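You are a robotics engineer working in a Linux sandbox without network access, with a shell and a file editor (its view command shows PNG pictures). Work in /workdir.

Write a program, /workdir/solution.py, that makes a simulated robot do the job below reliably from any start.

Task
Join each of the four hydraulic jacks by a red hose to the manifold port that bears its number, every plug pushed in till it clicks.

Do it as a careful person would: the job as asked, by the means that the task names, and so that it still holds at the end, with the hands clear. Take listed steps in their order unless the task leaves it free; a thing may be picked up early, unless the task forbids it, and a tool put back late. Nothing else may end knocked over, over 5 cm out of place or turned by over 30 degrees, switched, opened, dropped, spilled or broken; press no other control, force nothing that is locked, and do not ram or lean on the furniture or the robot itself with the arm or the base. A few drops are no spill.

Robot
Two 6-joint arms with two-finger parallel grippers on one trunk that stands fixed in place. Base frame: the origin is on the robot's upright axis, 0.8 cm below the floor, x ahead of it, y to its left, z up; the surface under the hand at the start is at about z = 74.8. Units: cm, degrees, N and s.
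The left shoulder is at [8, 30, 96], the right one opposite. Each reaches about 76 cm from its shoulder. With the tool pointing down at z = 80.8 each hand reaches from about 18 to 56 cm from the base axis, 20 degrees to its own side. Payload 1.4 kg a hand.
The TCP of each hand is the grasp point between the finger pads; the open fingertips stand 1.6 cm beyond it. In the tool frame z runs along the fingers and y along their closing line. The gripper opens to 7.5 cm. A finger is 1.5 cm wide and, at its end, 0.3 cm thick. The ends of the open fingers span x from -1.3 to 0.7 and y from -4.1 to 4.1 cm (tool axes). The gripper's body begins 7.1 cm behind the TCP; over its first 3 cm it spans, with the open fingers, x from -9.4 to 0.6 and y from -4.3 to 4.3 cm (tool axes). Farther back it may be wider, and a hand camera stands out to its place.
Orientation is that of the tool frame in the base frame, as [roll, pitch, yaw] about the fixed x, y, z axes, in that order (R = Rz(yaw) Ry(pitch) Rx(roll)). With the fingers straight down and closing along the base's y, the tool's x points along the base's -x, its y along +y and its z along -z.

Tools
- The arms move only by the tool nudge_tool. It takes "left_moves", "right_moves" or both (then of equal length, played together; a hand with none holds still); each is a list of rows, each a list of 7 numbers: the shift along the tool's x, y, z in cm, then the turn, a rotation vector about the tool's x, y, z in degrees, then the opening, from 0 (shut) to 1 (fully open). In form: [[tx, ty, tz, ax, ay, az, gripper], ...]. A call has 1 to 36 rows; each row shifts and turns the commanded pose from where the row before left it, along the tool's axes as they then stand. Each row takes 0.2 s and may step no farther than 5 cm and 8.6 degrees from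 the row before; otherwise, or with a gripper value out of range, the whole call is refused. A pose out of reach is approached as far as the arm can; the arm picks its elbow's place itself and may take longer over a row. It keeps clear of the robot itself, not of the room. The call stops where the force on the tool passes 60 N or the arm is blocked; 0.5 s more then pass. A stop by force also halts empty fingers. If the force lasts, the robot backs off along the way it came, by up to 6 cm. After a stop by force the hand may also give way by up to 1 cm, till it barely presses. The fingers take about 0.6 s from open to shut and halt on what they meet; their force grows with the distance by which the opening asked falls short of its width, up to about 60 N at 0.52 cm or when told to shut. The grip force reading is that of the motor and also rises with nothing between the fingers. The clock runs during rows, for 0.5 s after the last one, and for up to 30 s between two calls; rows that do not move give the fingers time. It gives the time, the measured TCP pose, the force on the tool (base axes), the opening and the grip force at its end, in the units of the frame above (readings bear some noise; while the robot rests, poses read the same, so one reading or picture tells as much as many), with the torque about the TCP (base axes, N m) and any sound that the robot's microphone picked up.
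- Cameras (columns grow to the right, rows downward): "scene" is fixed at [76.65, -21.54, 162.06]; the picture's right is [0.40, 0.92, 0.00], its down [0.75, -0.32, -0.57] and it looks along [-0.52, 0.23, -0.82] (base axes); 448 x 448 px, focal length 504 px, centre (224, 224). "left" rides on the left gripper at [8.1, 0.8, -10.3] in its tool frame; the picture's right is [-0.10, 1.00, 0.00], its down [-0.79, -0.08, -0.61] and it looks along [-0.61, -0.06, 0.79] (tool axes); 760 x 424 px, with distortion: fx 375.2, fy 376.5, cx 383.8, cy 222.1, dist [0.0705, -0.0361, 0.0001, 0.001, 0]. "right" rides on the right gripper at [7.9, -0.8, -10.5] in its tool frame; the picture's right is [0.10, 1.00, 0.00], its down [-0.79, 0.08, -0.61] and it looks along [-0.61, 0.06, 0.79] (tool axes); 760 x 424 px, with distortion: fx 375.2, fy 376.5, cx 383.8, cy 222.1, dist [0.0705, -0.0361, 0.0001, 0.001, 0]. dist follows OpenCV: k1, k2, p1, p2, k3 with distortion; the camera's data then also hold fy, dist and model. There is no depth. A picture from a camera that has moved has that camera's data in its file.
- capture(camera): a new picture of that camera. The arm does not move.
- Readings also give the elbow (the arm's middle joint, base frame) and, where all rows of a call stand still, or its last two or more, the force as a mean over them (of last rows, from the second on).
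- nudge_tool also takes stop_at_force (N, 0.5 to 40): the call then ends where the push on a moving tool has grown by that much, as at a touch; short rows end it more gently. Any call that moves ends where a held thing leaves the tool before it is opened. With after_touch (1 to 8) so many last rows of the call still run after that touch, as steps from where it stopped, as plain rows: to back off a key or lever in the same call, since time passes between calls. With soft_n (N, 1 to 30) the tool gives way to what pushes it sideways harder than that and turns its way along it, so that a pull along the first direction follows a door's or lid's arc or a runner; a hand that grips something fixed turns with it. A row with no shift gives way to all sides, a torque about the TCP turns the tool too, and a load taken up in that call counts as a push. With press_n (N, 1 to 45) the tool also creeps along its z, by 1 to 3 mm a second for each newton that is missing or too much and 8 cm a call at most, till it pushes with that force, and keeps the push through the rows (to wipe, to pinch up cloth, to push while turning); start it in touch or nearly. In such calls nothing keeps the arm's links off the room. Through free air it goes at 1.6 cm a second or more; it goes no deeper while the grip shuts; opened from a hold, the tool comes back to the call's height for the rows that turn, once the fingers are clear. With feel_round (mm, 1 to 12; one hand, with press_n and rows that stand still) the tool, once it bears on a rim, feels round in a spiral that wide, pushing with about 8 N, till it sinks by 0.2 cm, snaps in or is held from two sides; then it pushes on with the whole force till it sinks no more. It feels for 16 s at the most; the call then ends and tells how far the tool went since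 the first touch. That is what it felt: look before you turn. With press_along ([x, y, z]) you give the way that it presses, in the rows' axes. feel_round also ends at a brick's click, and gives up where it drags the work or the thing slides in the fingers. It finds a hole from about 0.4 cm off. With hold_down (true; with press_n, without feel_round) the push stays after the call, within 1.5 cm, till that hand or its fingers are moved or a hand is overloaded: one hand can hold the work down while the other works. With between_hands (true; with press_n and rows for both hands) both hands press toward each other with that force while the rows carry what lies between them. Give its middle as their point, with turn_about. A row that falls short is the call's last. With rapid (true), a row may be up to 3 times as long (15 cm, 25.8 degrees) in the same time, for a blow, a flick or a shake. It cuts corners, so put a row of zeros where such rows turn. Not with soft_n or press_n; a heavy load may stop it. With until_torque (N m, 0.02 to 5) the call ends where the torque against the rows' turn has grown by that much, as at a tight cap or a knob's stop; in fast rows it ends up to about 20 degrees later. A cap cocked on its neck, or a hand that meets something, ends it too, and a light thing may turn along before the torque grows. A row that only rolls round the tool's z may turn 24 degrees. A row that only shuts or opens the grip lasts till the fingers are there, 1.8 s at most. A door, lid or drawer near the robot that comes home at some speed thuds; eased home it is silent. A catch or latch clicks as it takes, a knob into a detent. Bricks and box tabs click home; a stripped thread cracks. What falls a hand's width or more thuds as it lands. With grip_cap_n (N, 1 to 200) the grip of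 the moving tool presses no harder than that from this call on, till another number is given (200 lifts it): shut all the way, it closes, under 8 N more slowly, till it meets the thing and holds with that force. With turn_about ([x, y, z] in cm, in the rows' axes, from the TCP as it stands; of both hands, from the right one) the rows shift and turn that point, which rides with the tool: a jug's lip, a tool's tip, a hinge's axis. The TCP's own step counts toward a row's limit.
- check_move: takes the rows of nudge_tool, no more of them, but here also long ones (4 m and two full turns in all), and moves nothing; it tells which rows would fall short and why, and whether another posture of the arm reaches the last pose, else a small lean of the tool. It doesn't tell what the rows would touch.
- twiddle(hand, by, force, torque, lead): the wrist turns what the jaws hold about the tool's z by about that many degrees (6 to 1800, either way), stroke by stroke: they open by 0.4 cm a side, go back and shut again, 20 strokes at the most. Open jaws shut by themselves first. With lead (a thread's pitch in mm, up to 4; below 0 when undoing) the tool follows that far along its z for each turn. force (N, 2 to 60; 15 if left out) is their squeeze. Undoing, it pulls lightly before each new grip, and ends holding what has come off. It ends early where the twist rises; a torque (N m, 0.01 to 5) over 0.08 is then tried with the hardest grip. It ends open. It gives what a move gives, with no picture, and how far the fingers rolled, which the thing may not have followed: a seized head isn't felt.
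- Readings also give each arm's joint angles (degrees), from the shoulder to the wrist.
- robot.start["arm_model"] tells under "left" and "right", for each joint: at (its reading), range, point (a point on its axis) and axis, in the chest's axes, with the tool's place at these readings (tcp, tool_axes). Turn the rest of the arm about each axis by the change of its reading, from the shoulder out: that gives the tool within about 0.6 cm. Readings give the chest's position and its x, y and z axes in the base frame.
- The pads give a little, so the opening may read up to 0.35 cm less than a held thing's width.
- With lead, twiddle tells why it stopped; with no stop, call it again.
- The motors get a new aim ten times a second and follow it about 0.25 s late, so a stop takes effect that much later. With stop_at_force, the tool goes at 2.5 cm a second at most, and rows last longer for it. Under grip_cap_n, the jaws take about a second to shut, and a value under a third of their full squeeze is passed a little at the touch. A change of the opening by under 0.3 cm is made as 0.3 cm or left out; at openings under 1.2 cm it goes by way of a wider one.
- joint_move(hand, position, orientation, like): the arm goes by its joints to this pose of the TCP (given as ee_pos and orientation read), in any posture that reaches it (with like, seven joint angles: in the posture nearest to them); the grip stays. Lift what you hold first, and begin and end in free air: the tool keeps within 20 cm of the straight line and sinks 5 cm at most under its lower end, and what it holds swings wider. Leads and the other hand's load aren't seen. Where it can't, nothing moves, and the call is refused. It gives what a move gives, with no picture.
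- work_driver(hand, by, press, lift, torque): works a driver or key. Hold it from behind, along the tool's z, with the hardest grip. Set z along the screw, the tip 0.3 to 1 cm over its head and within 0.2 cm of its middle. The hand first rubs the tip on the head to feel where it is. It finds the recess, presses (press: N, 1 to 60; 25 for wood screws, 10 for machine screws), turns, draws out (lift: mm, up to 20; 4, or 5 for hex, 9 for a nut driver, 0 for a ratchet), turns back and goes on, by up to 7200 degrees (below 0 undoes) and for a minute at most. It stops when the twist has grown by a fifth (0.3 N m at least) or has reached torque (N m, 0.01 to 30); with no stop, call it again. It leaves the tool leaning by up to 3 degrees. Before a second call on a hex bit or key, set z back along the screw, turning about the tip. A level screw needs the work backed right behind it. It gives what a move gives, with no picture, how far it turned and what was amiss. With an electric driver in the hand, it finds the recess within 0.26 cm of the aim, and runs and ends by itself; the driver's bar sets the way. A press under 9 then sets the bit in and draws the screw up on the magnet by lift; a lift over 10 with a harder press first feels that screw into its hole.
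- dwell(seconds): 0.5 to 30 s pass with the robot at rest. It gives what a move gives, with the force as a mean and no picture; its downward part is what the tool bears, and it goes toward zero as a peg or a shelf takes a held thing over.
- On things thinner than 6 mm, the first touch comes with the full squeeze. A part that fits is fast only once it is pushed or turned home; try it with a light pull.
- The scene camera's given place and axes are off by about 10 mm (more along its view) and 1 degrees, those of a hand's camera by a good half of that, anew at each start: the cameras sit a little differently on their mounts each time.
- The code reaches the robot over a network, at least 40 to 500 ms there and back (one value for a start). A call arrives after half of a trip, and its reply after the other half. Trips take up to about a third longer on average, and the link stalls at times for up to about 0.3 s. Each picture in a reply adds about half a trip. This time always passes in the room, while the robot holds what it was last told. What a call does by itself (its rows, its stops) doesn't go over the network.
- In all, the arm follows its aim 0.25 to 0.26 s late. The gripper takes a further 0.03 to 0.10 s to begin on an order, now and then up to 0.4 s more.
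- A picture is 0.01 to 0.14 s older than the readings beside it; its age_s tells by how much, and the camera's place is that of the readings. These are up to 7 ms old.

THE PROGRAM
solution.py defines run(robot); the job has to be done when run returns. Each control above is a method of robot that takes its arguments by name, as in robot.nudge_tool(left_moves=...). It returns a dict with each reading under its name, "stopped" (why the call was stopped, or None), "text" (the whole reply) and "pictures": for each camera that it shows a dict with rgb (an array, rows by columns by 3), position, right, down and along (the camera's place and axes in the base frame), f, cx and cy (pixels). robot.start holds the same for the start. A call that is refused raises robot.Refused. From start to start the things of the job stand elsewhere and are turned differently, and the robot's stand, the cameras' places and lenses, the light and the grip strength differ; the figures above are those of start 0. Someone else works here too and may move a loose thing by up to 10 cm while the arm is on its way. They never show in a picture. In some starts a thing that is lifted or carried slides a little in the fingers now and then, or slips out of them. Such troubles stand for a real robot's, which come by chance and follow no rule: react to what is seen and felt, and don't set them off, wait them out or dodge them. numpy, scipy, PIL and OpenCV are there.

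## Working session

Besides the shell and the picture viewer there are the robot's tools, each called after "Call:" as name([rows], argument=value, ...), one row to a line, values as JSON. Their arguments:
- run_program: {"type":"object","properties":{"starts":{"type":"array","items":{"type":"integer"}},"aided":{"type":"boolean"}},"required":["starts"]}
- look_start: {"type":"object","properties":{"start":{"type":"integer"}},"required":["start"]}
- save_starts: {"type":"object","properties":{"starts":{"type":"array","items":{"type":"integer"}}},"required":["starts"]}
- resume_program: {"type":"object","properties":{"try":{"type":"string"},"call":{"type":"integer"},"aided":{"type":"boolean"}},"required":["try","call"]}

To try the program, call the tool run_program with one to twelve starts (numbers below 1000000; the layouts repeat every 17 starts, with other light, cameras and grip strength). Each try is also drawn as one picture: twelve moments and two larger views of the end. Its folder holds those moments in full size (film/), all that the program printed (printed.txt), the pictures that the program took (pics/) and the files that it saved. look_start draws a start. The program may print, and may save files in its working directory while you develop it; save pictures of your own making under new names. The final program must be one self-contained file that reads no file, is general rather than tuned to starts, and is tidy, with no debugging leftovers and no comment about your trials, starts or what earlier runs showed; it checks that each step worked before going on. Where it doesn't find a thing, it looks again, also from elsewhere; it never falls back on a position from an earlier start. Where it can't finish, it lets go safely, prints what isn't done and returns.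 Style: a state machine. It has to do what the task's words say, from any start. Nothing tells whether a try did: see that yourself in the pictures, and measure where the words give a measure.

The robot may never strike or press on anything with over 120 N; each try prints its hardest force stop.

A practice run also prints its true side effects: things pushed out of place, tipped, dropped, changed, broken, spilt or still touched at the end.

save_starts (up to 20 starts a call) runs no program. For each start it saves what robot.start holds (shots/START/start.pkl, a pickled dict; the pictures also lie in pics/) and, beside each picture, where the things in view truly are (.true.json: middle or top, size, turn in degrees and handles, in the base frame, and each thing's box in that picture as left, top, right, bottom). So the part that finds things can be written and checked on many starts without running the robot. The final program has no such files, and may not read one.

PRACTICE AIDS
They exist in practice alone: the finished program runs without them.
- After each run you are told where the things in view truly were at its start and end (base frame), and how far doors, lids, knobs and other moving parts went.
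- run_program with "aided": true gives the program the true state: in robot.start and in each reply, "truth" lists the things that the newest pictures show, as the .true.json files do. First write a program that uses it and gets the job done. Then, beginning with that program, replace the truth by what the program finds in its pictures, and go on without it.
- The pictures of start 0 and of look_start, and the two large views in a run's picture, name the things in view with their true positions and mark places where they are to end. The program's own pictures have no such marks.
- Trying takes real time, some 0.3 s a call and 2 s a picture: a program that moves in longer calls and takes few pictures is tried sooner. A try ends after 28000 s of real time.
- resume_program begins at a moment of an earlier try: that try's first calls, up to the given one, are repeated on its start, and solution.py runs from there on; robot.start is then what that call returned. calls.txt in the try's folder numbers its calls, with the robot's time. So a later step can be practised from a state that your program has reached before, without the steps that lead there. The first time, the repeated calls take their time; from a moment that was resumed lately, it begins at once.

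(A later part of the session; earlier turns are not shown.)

```bash
mkdir -p /workdir/parts; cd /workdir; cat > parts/a_geometry.py <<'EOF'
import itertools

import cv2
import numpy as np
from scipy import ndimage
from scipy.optimize import linear_sum_assignment
from scipy.spatial.transform import Rotation

# ---------------------------------------------------------------- geometry

EX, EY, EZ = np.eye(3)


def rot(vector):
    """Rotation matrix of a rotation vector in degrees."""
    return cv2.Rodrigues(np.radians(np.asarray(vector, float)))[0]


def rotvec(matrix):
    return Rotation.from_matrix(matrix).as_rotvec(degrees=True)


def pose(rotation=None, position=(0, 0, 0)):
    T = np.eye(4)
    if rotation is not None:
        T[:3, :3] = rotation
    T[:3, 3] = position
    return T


def twist(values):
    """Pose of a shift (three values, cm) and a turn (three values, degrees)."""
    return pose(rot(values[3:6]), values[:3])


def inv(T):
    return pose(T[:3, :3].T, -T[:3, :3].T @ T[:3, 3])


def apply(T, points):
    return np.asarray(points, float) @ T[:3, :3].T + T[:3, 3]


def shifted(T, shift):
    return pose(T[:3, :3], T[:3, 3] + shift)


def unit(v):
    v = np.asarray(v, float)
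    return v / np.maximum(np.linalg.norm(v, axis=-1, keepdims=True), 1e-12)


def wrap(angle):
    return (angle + 180) % 360 - 180


def hand_axes(tilt, yaw=0.0, lean=0.0):
    """Fingers down, tipped forward by tilt, leaned sideways by lean, heading along yaw."""
    return rot(EZ * yaw) @ rot(EX * lean) @ rot(-EY * tilt) @ np.diag([-1.0, 1.0, -1.0])


def robust_fit(residuals, x0, prior_mean, prior_info, scale, rounds=6):
    """Gauss-Newton fit with Cauchy weights and a Gaussian prior; gives the estimate and its information."""
    x = np.array(x0, float)
    for _ in range(rounds):
        r = residuals(x)
        J = np.stack([(residuals(x + step) - r) / 1e-3 for step in np.eye(len(x)) * 1e-3], -1)
        w = 1 / (1 + (r / scale) ** 2)
        info = J.T @ (J * w[:, None]) + prior_info
        step = np.linalg.solve(info, J.T @ (w * r) + prior_info @ (x - prior_mean))
        x = x - step
        if np.abs(step).max() < 2e-3:
            break
    return x, info


class View:
    """A picture with its lens model; T is the camera's pose in the frame that it is used in."""

    def __init__(self, picture):
        self.rgb = np.asarray(picture["rgb"], np.uint8)
        axes = np.array([picture["right"], picture["down"], picture["along"]], float).T
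        self.given = pose(Rotation.from_matrix(axes).as_matrix(), picture["position"])
        self.T = self.given
        self.K = np.array([[picture["f"], 0, picture["cx"]],
                           [0, picture.get("fy", picture["f"]), picture["cy"]], [0, 0, 1]], float)
        self.dist = np.array(picture.get("dist", np.zeros(5)), float)
        self.size = np.array(self.rgb.shape[1::-1])
        self.clear = np.ones(self.rgb.shape[:2], np.uint8)

    def project(self, points, T=None):
        T = self.T if T is None else T
        q = (np.asarray(points, float) - T[:3, 3]) @ T[:3, :3]
        depth = np.maximum(q[..., 2], 0.05)
        x, y = q[..., 0] / depth, q[..., 1] / depth
        k1, k2, p1, p2, k3 = self.dist
        r2 = np.minimum(x * x + y * y, 2.0)
        k = 1 + r2 * (k1 + r2 * (k2 + r2 * k3))
        u = x * k + 2 * p1 * x * y + p2 * (r2 + 2 * x * x)
        v = y * k + 2 * p2 * x * y + p1 * (r2 + 2 * y * y)
        return np.stack([u * self.K[0, 0] + self.K[0, 2], v * self.K[1, 1] + self.K[1, 2]], -1)

    def rays(self, pixels):
        flat = cv2.undistortPoints(np.asarray(pixels, float).reshape(-1, 1, 2), self.K, self.dist).reshape(-1, 2)
        return unit(np.c_[flat, np.ones(len(flat))] @ self.T[:3, :3].T)

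    def sees(self, pixels, margin=0):
        """Whether pixels lie in the picture and are not behind the fingers."""
        inside = np.all((pixels >= margin) & (pixels <= self.size - 1 - margin), -1)
        at = np.clip(np.rint(pixels), 0, self.size - 1).astype(int)
        return inside & (self.clear[at[..., 1], at[..., 0]] > 0)


def sample(image, pixels):
    """Bilinear samples of an image at an array of pixel positions of any shape."""
    flat = np.asarray(pixels, np.float32).reshape(-1, 2)
    count = len(flat)
    flat = np.concatenate([flat, np.zeros((-count % 1024, 2), np.float32)]).reshape(-1, 1024, 2)
    values = cv2.remap(image, flat, None, cv2.INTER_LINEAR, borderMode=cv2.BORDER_REPLICATE)
    return values.reshape((-1,) + image.shape[2:])[:count].reshape(pixels.shape[:-1] + image.shape[2:])

EOF
cat > parts/b_rig.py <<'EOF'

# ---------------------------------------------------------------- the rig
# Rig frame: origin midway along the line of the socket mouths, x into the sockets, y to the left, z up.

TABLE_Z = -4.8
SOCKET_Y = np.array([25.0, 16.0, 6.9, 2.3, -2.3, -6.9, -16.0, -25.0])
IS_JACK = np.abs(SOCKET_Y) > 10
MOUTHS = np.outer(SOCKET_Y, EY)
LABELS = MOUTHS + np.where(IS_JACK[:, None], [1.8, 0, 2.72], [3.25, 0, 2.95])
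LABEL_SIZE = np.where(IS_JACK, 2.35, 2.23)
GLYPHS = """
.....+##+..... ..-++##++-.... ....++##++-... .......+##+...
...-+####-.... .-#######+-... ..-########-.. ......-####-..
..-######-.... .+##+--+##+... ..+##+--+##+.. ......+####-..
..+#--+##-.... -##+...-##+... .-##+...-###.. .....+#####-..
..--..+##-.... ----....+#+... ..---....###.. ....-##-+##-..
......+##-.... .......-##+... ........-##+.. ....+#+.+##-..
......+##-.... .......+##-... .....---###-.. ...+##..+##-..
......+##-.... .....-+##+.... .....+###+-... ..-##-..+##-..
......+##-.... ....-###+..... .....+####+... ..+#+...+##-..
......+##-.... ...-###+...... .......-+##+.. .+##....+##-..
......+##-.... ..-###-....... .........+##-. .###++++###+-.
......+##-.... .-###-........ .--+-....+##-. -############-
......+##-.... -###-......... .+##+....###-. .+++++++###++.
..----###----. +###+----+-... .-###+--+###.. ........+##-..
.-+#########+. +##########-.. ..-########-.. ........+##-..
.-+#########+. +#########+... ...-++###+-... ........+##-..
"""


def label_template(number, size, scale):
    """A white label with its number and a little of the darker ground, at scale pixels to the cm."""
    rows = [line.split()[number - 1] for line in GLYPHS.split("\n") if line]
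    card = np.full((26, 26), 0.1, np.float32)
    card[2:24, 2:24] = 1
    left = 7 if number == 2 else 6
    card[5:21, left:left + 14] = [[1 - 0.3 * ".-+#".index(c) for c in row] for row in rows]
    side = 2 * int(0.59 * size * scale) + 1
    grid = (np.indices((side, side))[::-1].transpose(1, 2, 0) - side // 2) * 22 / (size * scale) + 12.5
    return cv2.GaussianBlur(sample(card, grid), (0, 0), 0.6)


def mouth_template(scale):
    """The dark bore in a socket's steel face."""
    half = int(0.72 * scale)
    radius = np.hypot(*(np.indices((2 * half + 1,) * 2) - half)) / scale
    return np.clip((radius - 0.45) * scale / 1.5 + 0.5, 0, 1).astype(np.float32)


def front_grid(centre, half_width, half_height, scale):
    """Points of an upright patch that faces the robot."""
    across = np.arange(-int(half_width * scale), int(half_width * scale) + 1) / scale
    down = np.arange(-int(half_height * scale), int(half_height * scale) + 1) / scale
    return np.asarray(centre) - across[None, :, None] * EY - down[:, None, None] * EZ


def match_patch(view, image, centre, templates, reach, scale):
    """Looks for upright templates within reach of a point; gives the best pixel and each template's score."""
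    half = templates[0].shape[0] // 2
    grid = front_grid(centre, (half + 0.5) / scale + reach, (half + 0.5) / scale + reach, scale)
    pixels = view.project(grid)
    patch = sample(image, pixels)
    maps = [cv2.matchTemplate(patch, t, cv2.TM_CCOEFF_NORMED) for t in templates]
    scores = np.array([m.max() for m in maps])
    best = maps[int(scores.argmax())]
    row, col = np.unravel_index(best.argmax(), best.shape)
    if not (0 < row < best.shape[0] - 1 and 0 < col < best.shape[1] - 1):
        return None, scores * 0
    if not view.sees(pixels[row + 2:row + 2 * half - 1, col + 2:col + 2 * half - 1], 1).all():
        return None, scores * 0
    peak = [0.5 * (a - c) / min(a - 2 * b + c, -1e-6)
            for a, b, c in (best[row, col - 1:col + 2], best[row - 1:row + 2, col])]
    return view.project(grid[row + half, col + half] - (peak[0] * EY + peak[1] * EZ) / scale), scores


def rig_marks(view, reach, plugged=()):
    """Finds labels and empty bores near where view.T puts them.

    Gives their rig points, their pixels and, by socket, how well each number fits its label."""
    scale = 14
    colour = view.rgb.astype(np.float32)
    blue, grey = cv2.GaussianBlur(colour[..., 2], (0, 0), 0.6), cv2.GaussianBlur(colour.mean(2), (0, 0), 0.6)
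    points, pixels, readings = [], [], {}
    for socket in range(8):
        to_camera = view.T[:3, 3] - LABELS[socket]
        if -to_camera[0] < 0.35 * np.linalg.norm(to_camera) or not view.sees(view.project(LABELS[socket]), -40):
            continue
        numbers = [label_template(n, LABEL_SIZE[socket], scale) for n in (1, 2, 3, 4)]
        pixel, scores = match_patch(view, blue, LABELS[socket], numbers, reach, scale)
        if scores.max() > 0.72:
            points.append(LABELS[socket])
            pixels.append(pixel)
            readings[socket] = scores
        if socket not in plugged:
            pixel, scores = match_patch(view, grey, MOUTHS[socket], [mouth_template(scale)], min(reach, 0.8), scale)
            if scores.max() > 0.72:
                points.append(MOUTHS[socket])
                pixels.append(pixel)
    return np.reshape(points, (-1, 3)), np.reshape(pixels, (-1, 2)), readings


def search_rig(view, ahead):
    """Searches a whole picture for the row of labels, with no guess but that it is about so far ahead.

    view.T is in the base frame. Gives rig points and their pixels, or None."""
    scale = 8
    blue = cv2.GaussianBlur(view.rgb[..., 2].astype(np.float32), (0, 0), 0.6)
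    grid = front_grid([ahead, 0, 82], 50, 17, scale)
    pixels = view.project(grid)
    patch = sample(blue, pixels)
    score = np.zeros(patch.shape, np.float32)
    for size, number in itertools.product((1.7, 2.0, 2.3, 2.65, 3.05), (1, 2, 3, 4)):
        template = label_template(number, size, scale)
        half = template.shape[0] // 2
        inner = score[half:-half, half:-half]
        np.maximum(inner, cv2.matchTemplate(patch, template, cv2.TM_CCOEFF_NORMED), out=inner)
    peaks = (score == ndimage.maximum_filter(score, 13)) & (score > 0.6) & view.sees(pixels, 4)
    order = np.argsort(-score[peaks])[:12]
    spots, worth = pixels[peaks][order], score[peaks][order]
    if len(spots) < 3:
        return None
    rays = view.rays(spots)
    level = view.T[:3, 3] + rays * ((82 - view.T[2, 3]) / np.minimum(rays[:, 2], -0.05))[:, None]
    best, best_pairs = 0, None
    for (a, b), (i, j) in itertools.product(itertools.permutations(range(len(spots)), 2),
                                            itertools.combinations(range(8), 2)):
        seen, model = (level[a] - level[b])[:2], (LABELS[i] - LABELS[j])[:2]
        stretch = complex(*seen) / complex(*model)
        middle = complex(*level[a, :2]) - stretch * complex(*LABELS[i, :2])
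        if not (0.75 < abs(stretch) < 1.3 and abs(np.angle(stretch, deg=True)) < 35 and abs(middle.imag) < 22):
            continue
        expected = middle + stretch * (LABELS[:, 0] + 1j * LABELS[:, 1])
        gaps = np.abs(expected[:, None] - (level[:, 0] + 1j * level[:, 1]))
        pairs = [(k, gaps[k].argmin()) for k in range(8) if gaps[k].min() < 1.3]
        total = sum(worth[n] * (1 - 0.3 * gaps[k, n]) for k, n in pairs)
        if total > best:
            best, best_pairs = total, pairs
    if best_pairs is None or len(best_pairs) < 5:
        return None
    return LABELS[[k for k, _ in best_pairs]], spots[[n for _, n in best_pairs]]

EOF
cat > parts/c_model.py <<'EOF'

# ---------------------------------------------------------------- arm model and its calibration


class Kinematics:
    """The arm as its readings describe it, in the base frame."""

    def __init__(self, start, side):
        model = start["arm_model"][side]
        self.used = [i for i, axis in enumerate(model["axis"]) if np.linalg.norm(axis) > 0.5]
        chest = pose(np.array(start["chest axes"]).T, start["chest position"])
        self.home = np.array(model["at"])[self.used]
        self.limits = np.array(model["range"])[self.used]
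        self.points = apply(chest, np.array(model["point"])[self.used])
        self.axes = unit(np.array(model["axis"])[self.used] @ chest[:3, :3].T)
        self.tool = chest @ pose(Rotation.from_matrix(np.array(model["tool_axes"]).T).as_matrix(), model["tcp"])

    def forward(self, q):
        """The tool's pose, and the joints' points and axes."""
        T = np.eye(4)
        points, axes = [], []
        for point, axis, angle in zip(self.points, self.axes, q - self.home):
            points.append(apply(T, point))
            axes.append(T[:3, :3] @ axis)
            R = rot(axis * angle)
            T = T @ pose(R, point - R @ point)
        return T @ self.tool, np.array(points), np.array(axes)

    def inverse(self, target, q):
        """Joint angles for a pose, and by how many degrees they stay inside their ranges."""
        q = np.array(q, float)
        for _ in range(40):
            T, points, axes = self.forward(q)
            error = np.r_[target[:3, 3] - T[:3, 3], 20 * np.radians(rotvec(target[:3, :3] @ T[:3, :3].T))]
            if np.linalg.norm(error) < 0.01:
                return q, min((q - self.limits[:, 0]).min(), (self.limits[:, 1] - q).min())
            J = np.vstack([np.cross(axes, T[:3, 3] - points).T, 20 * axes.T])
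            step = np.degrees(np.linalg.solve(J.T @ J + 0.3 * np.eye(len(q)), J.T @ error))
            q += step * min(1, 20 / np.abs(step).max())
        return q, -180.0


class Calibration:
    """What lies between the readings and the truth, kept by a Kalman filter on marks in the pictures.

    State: the base's pose in the rig frame, the joints' offsets, the camera's seat, the joints' present play."""

    BASE, OFFSET, SEAT, PLAY = slice(0, 6), slice(6, 12), slice(12, 18), slice(18, 24)
    PLAY_SPREAD = np.array([0.25, 0.3, 0.3, 0.5, 0.5, 0.5])

    def __init__(self, kinematics):
        self.kinematics = kinematics
        self.x = np.r_[-50, 0, -79.5, np.zeros(21)]
        spread = np.r_[10, 10, 2, 0.3, 0.3, 20, 1, 1.5, 1.5, 2.5, 2.5, 2.5, [0.5] * 3, [0.6] * 3, self.PLAY_SPREAD]
        self.cov = np.diag(spread ** 2)

    def to_rig(self, q, x=None):
        """Takes a pose that rides on the hand from the readings' frame to the rig frame."""
        x = self.x if x is None else x
        true = self.kinematics.forward(q + x[self.OFFSET] + x[self.PLAY])[0]
        return twist(x[self.BASE]) @ true @ inv(self.kinematics.forward(q)[0])

    def camera(self, view, x=None):
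        x = self.x if x is None else x
        return self.to_rig(view.q, x) @ view.given @ twist(x[self.SEAT])

    def forget_play(self, keep=0.0):
        self.x[self.PLAY] *= keep
        self.cov[self.PLAY] *= keep
        self.cov[:, self.PLAY] *= keep
        self.cov[self.PLAY, self.PLAY] += np.diag((1 - keep ** 2) * self.PLAY_SPREAD ** 2)

    def fit(self, view, points, pixels, noise, start=None):
        """The state that explains marks seen with this noise (pixels), its covariance and the marks' misses."""
        def residuals(x):
            return (view.project(points, self.camera(view, x)) - pixels).ravel() / noise

        x, prior = self.x if start is None else start, np.linalg.inv(self.cov)
        for scale in (max(2.5, np.median(np.abs(residuals(x))) * 2), 2.5):
            x, info = robust_fit(residuals, x, self.x, prior, scale)
        return x, np.linalg.inv(info), np.linalg.norm(residuals(x).reshape(-1, 2), axis=1) * noise

    def observe(self, view, plugged=(), first=None):
        """Sets view.T from the rig's marks and learns from them. Gives the marks' count and the labels' readings."""
        x, cov, count, readings = self.x, self.cov, 0, {}
        if first is not None:
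            x = self.fit(view, *first, 2.0)[0]
        for reach, noise in ((1.8, 1.2), (0.5, 0.5)):
            view.T = self.camera(view, x)
            points, pixels, readings = rig_marks(view, reach, plugged)
            if len(points) < 2:
                view.T = self.camera(view)
                return 0, {}
            x, cov, misses = self.fit(view, points, pixels, noise, x)
            count = int((misses < 2).sum())
        self.x, self.cov = x, cov
        view.T = self.camera(view)
        view.marks = points, pixels, misses
        return count, readings

EOF
cat > dev/build.sh <<'EOF'
#!/bin/bash
cat /workdir/parts/*.py > /workdir/dev/sol.py
EOF
chmod +x dev/build.sh; dev/build.sh
cat > dev/t_rig.py <<'EOF'
import sys; sys.path.insert(0,'/workdir/dev')
from sol import *
import pickle,time
np.set_printoptions(precision=2,suppress=True,linewidth=200)
for i in range(17):
    S=pickle.load(open(f'/workdir/shots/{i}/start.pkl','rb'))
    for side in ('left','right'):
        K=Kinematics(S,side); c=Calibration(K); v=View(S['pictures'][side]); v.q=np.array(S[side+'_joint angles'])[K.used]
        t=time.time(); f=search_rig(v,53)
        if f is None: print(i,side,S[side+'_ee_pos'],None); continue
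        n,rd=c.observe(v,first=f)
        print(i,side,S[side+'_ee_pos'],len(f[0]),n,inv(twist(c.x[:6]))[:3,3],c.x[5].round(1),c.x[6:12],{k:int(s.argmax()+1) for k,s in rd.items()},v.marks[2].max().round(2) if n else 0,round(time.time()-t,1))
EOF
python3 dev/t_rig.py
```

```text
0 left [39.86, 30.24, 88.41] None
0 right [39.07, -30.26, 88.39] None
1 left [39.81, 29.79, 88.34] None
1 right [39.84, -29.98, 88.35] None
2 left [30.72, 30.03, 102.8] 5 10 [49.19 -5.4  78.08] 6.2 [-0.02  0.05  0.08  1.17  0.27  0.12] {0: 2, 2: 1, 3: 2, 4: 3, 5: 4} 0.31 0.2
2 right [29.65, -15.24, 102.93] 6 11 [49.71 -6.12 78.33] 6.2 [ 0.01 -0.56 -0.51 -0.64  0.38 -0.08] {3: 2, 4: 3, 5: 4, 6: 4} 0.55 0.2
3 left [39.79, 30.18, 88.37] None
3 right [39.77, -30.24, 88.34] None
4 left [29.81, 14.95, 102.4] 5 9 [48.85  0.92 79.89] 1.7 [-0.01 -0.46 -0.5  -1.68  1.25  0.11] {1: 1, 2: 1, 3: 2, 6: 4} 0.5 0.2
4 right [25.52, -9.84, 102.36] 6 12 [49.97  0.42 79.03] 2.4 [ 0.01 -0.72 -0.68 -1.59  0.9  -0.13] {0: 2, 1: 1, 3: 2, 4: 3, 5: 4, 6: 4} 0.32 0.2
5 left [39.95, 30.28, 88.39] None
5 right [39.9, -30.0, 88.32] None
6 left [31.96, 30.83, 102.58] 6 11 [48.19 10.69 77.92] 1.1 [-0.02 -0.61 -0.57 -0.56 -0.18  0.53] {0: 2, 1: 1, 4: 3, 5: 4} 0.51 0.2
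6 right [39.91, -30.03, 88.36] None
7 left [39.85, 29.87, 88.38] None
7 right [39.81, -30.0, 88.34] None
8 left [39.82, 29.82, 88.37] None
8 right [39.83, -30.12, 88.32] None
9 left [29.19, 26.42, 103.09] 5 12 [49.41  8.71 79.36] 2.8 [-0.02 -0.33 -0.35 -0.91 -0.16  0.47] {0: 2, 1: 1, 2: 1, 5: 4, 6: 4} 0.46 0.2
9 right [39.81, -29.96, 88.35] None
10 left [28.96, 27.04, 102.5] 5 10 [47.71 15.85 79.21] -7.9 [0.   0.3  0.27 0.94 0.31 0.25] {1: 1, 2: 1, 3: 2, 6: 4} 0.3 0.2
10 right [39.74, -30.22, 88.31] None
11 left [39.77, 30.0, 88.39] None
11 right [40.15, -30.22, 88.33] None
12 left [24.87, 11.0, 101.94] 5 10 [50.21  3.47 78.19] -1.9 [ 0.   -0.32 -0.29  0.06  1.09  0.01] {1: 1, 2: 1, 3: 2, 4: 3, 7: 3} 0.26 0.2
12 right [25.75, -9.4, 101.91] 5 9 [50.24  3.76 77.7 ] -3.0 [-0.    0.02  0.11  1.53  2.27 -0.01] {0: 2, 1: 1, 5: 4, 6: 4} 0.44 0.2
13 left [30.11, 14.07, 102.03] 5 11 [52.18 -1.35 78.55] 2.1 [ 0.01 -0.82 -0.76 -1.48  0.81 -0.  ] {1: 1, 2: 1, 5: 4, 6: 4, 7: 3} 0.28 0.2
13 right [25.65, -9.59, 102.01] 5 10 [49.88 -2.56 77.9 ] 4.6 [ 0.01 -0.02  0.06  1.25  1.26 -0.13] {3: 2, 4: 3, 5: 4, 6: 4} 0.27 0.2
14 left [30.2, 29.94, 102.83] None
14 right [27.55, -19.02, 102.86] 5 11 [ 47.63 -10.19  78.69] 13.3 [ 0.03 -0.02 -0.01  0.51  0.89 -0.24] {3: 2, 4: 3, 5: 4, 6: 4, 7: 3} 0.24 0.2
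15 left [30.19, 29.96, 103.02] 5 11 [51.17 -6.24 78.94] 6.9 [-0.01 -0.8  -0.78 -1.79 -1.58  0.05] {0: 2, 2: 1, 3: 2, 4: 3, 5: 4} 0.17 0.2
15 right [29.25, -16.62, 103.02] None
16 left [30.1, 14.45, 102.58] 6 12 [49.38  5.24 79.11] -7.0 [ 0.02 -0.34 -0.31 -0.63  2.42 -0.18] {0: 2, 1: 1, 2: 1, 3: 2, 4: 3, 6: 4} 0.37 0.2
16 right [26.37, -7.28, 102.42] 6 12 [48.98  5.01 79.17] -6.8 [-0.02 -0.48 -0.47 -1.11  0.2   0.15] {0: 2, 1: 1, 3: 2, 4: 3, 5: 4, 6: 4} 0.48 0.2
```

```bash
cd /workdir; cat > dev/t_reach.py <<'EOF'
import sys; sys.path.insert(0,'/workdir/dev')
from sol import *
import pickle
S=pickle.load(open(f'/workdir/shots/0/start.pkl','rb'))
K=Kinematics(S,'left')
print('min tilt at r,z (in the arm plane)')
for z in (85,90,95,100,105,110,115):
    row=[]
    for x in (15,20,25,30,35,40,45,50,55):
        t=[t for t in range(-40,50,2) if K.inverse(pose(hand_axes(t),[x,30,z]),K.home)[1]>3]
        row.append(min(t) if t else None)
    print(z,row)
print('yaw range at tilt 25, z=76')
for y in (40,30,20,10,0,-10,-20):
    row=[]
    for x in (20,25,30,35,40,45,50):
        t=[t for t in range(-180,181,10) if K.inverse(pose(hand_axes(25,t),[x,y,76]),K.home)[1]>3]
        row.append((min(t),max(t)) if t else None)
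    print(y,row)
for y in (40,30,20,10,0,-10,-20,-30):
    print(y,K.inverse(pose(hand_axes(25,0),[48,y,79.5]),K.home))
EOF
python3 dev/t_reach.py
```

```text
min tilt at r,z (in the arm plane)
85 [-40, -40, -40, -40, -30, -22, -14, -6, 4]
90 [-40, -40, -38, -30, -22, -16, -8, 0, 8]
95 [-26, -26, -22, -18, -12, -8, -2, 6, 14]
100 [10, -2, -6, -4, -2, 2, 6, 12, 20]
105 [32, 16, 10, 8, 10, 12, 16, 20, 28]
110 [44, 32, 24, 20, 20, 22, 24, 30, 36]
115 [None, 42, 36, 32, 30, 32, 34, 38, 46]
yaw range at tilt 25, z=76
40 [(-60, 130), (-70, 130), (-80, 120), (-80, 120), (-90, 120), (-90, 120), (-90, 120)]
30 [(-100, 100), (-100, 100), (-100, 100), (-100, 100), (-100, 100), (-100, 100), (-100, 100)]
20 [(-130, 60), (-130, 70), (-120, 80), (-120, 80), (-120, 90), (-120, 90), (-120, 90)]
10 [(-160, 50), (-150, 60), (-140, 60), (-140, 70), (-130, 70), (-130, 80), (-130, 80)]
0 [(-170, 40), (-160, 50), (-160, 50), (-150, 60), (-150, 60), (-140, 70), (-120, 50)]
-10 [(-170, 30), (-170, 40), (-160, 50), (-160, 50), (-140, 40), (-110, 20), (-50, -30)]
-20 [(-170, 20), (-150, 10), (-130, 0), (-100, -20), None, None, None]
40 (array([-14.39751715,  33.87420088, 105.64363238,  16.1711829 ,
        83.96338181, -13.09388017]), np.float64(69.35636762479423))
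30 (array([-3.11847468e-03,  3.15730970e+01,  1.09672648e+02,  1.37501655e+01,
        8.99940575e+01,  7.76162117e-04]), np.float64(65.32735152731107))
20 (array([ 14.39209822,  33.86880244, 105.65404304,  16.16548083,
        96.0251583 ,  13.09610197]), np.float64(69.34595695757267))
10 (array([ 27.17059045,  40.65660236,  93.48875822,  23.31904459,
       101.12230854,  24.95120264]), np.float64(64.6809554131388))
0 (array([ 37.59614526,  52.44598758,  71.53347175,  35.73392842,
       104.93627742,  34.91267757]), np.float64(52.266071576096984))
-10 (array([ 45.74971393,  84.8282048 ,   7.48242676,  69.41882742,
       107.60672942,  42.8938108 ]), -180.0)
-20 (array([ 52.02460076,  87.09167784,   4.94524505,  69.72375702,
       109.31230612,  48.84512133]), -180.0)
-30 (array([ 56.55949226,  88.1962005 ,   3.92409579,  69.81102374,
       109.70614221,  53.37665837]), -180.0)
```

```bash
cd /workdir; cat > dev/arm0.py <<'EOF'
from sol import *
import pickle
np.set_printoptions(precision=2,suppress=True,linewidth=200)
LOG=[]
class Arm:
    def __init__(self, robot, side):
        self.robot, self.side = robot, side
        self.kinematics = Kinematics(robot.start, side)
        self.calibration = Calibration(self.kinematics)
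        self.read(robot.start)
        self.opening = min(1,self.width/7.5)
        self.seat = inv(self.reading) @ View(robot.start["pictures"][side]).given
    def read(self, reply):
        self.reply=reply
        self.q = np.array(reply[self.side + "_joint angles"])[self.kinematics.used]
        R = Rotation.from_euler("xyz", reply[self.side + "_orientation"], degrees=True).as_matrix()
        self.reading = pose(R, reply[self.side + "_ee_pos"])
        self.width = reply[self.side + "_width"]
        self.force = np.array(reply[self.side + "_ft_force"])
    def tool(self):
        return self.calibration.to_rig(self.q) @ self.reading
    def solve(self, target):
        c=self.calibration
        q, margin = self.kinematics.inverse(inv(twist(c.x[c.BASE])) @ target, self.q)
        return self.kinematics.forward(q - c.x[c.OFFSET] - c.x[c.PLAY])[0] @ inv(self.kinematics.forward(self.q)[0]) @ self.reading, margin
    def rows(self, goals, step, turn):
        rows=[]; at=self.reading
        for goal in goals:
            shift, spin = goal[:3,3]-at[:3,3], rotvec(at[:3,:3].T@goal[:3,:3])
            n=int(max(1,np.ceil(np.linalg.norm(shift)/step),np.ceil(np.linalg.norm(spin)/turn)))
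            for k in range(n):
                rows.append([*((at[:3,:3]@rot(spin*k/n)).T@shift/n),*(spin/n),self.opening])
            at=goal
        return [[float(v) for v in r] for r in rows]
    def send(self, rows, quiet=False, **kw):
        r=self.robot.nudge_tool(**{self.side+'_moves':rows},**kw); self.read(r)
        extra=[l for l in r['text'].split('\n') if not l.startswith(('left_','right_','chest','clock')) and 'joints allow' not in l]
        T=self.tool()
        if not quiet or extra or r['stopped']: print(self.side,'t',r['clock'],'at',T[:3,3],'F',self.force,'w',self.width,r['stopped'],extra)
        return r
    def go(self, goals, opening=None, step=4.0, turn=8.0, hold=1, base=False, **kw):
        if opening is not None: self.opening=opening
        if not isinstance(goals,list): goals=[goals]
        rows=self.rows([g if base else self.solve(g)[0] for g in goals],step,turn)+[[0,0,0,0,0,0,self.opening]]*hold
        return self.send(rows,**kw)
    def grip(self, opening, n=3, **kw):
        self.opening=opening
        return self.send([[0,0,0,0,0,0,opening]]*n,**kw)
    def look(self, first=False, plugged=(), tag='', keep=0.0):
        c=self.robot.capture(camera=self.side); v=View(c['pictures'][self.side]); v.q=self.q.copy()
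        self.calibration.forget_play(keep)
        f=search_rig(v,53) if first else None
        n,rd=self.calibration.observe(v,plugged,f)
        LOG.append(dict(side=self.side,tag=tag,pic=c['pictures'][self.side],q=v.q,T=v.T,n=n,marks=getattr(v,'marks',None),x=self.calibration.x.copy(),truth=c.get('truth'),r={k:w for k,w in self.reply.items() if k!='pictures'},reading=self.reading,tool=self.tool()))
        v.n=n; v.truth=c.get('truth')
        return v
EOF
cat > solution.py <<'EOF'
import sys; sys.path.insert(0,'/workdir/dev')
from arm0 import *
def run(robot):
    A={s:Arm(robot,s) for s in ('left','right')}
    for s,sg in (('left',1),('right',-1)):
        A[s].go(pose(hand_axes(5),[28,sg*35,100]),base=True,quiet=True)
    for s,sg in (('left',1),('right',-1)):
        a=A[s]
        a.go(pose(hand_axes(10,0),[32,sg*8,100]),base=True,opening=1,quiet=True); v=a.look(True); print(v.n,a.calibration.x)
        a.grip(0,quiet=True); a.look(tag='closed')
        for k,(p,t,y) in enumerate([([-27,8,20],0,0),([-25,22,20],0,-15),([-12,14,12],15,0),([-6,5,5],25,0),([-8,20,6],25,-30),([-8,20,6],25,20),([-6,5,5],25,0),([-6,16,4],30,0),([-7,25,5],20,0),([-6,16,4],30,0),([-10,22,8],20,-55),([-14,2,8],20,45)]):
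            T=pose(hand_axes(t,sg*y),[p[0],sg*p[1],p[2]])
            if a.solve(T)[1]<2: print('skip',k); continue
            a.go(T,opening=[1,1,0.45,0.27][k%4],quiet=True,hold=2); v=a.look(tag=k); print(k,v.n,a.calibration.x[6:12],a.calibration.x[18:])
        a.go(pose(hand_axes(5),[28,sg*35,100]),base=True,quiet=True)
    pickle.dump((robot.start,LOG),open('log.pkl','wb'))
EOF
```

```text
(no output)
```

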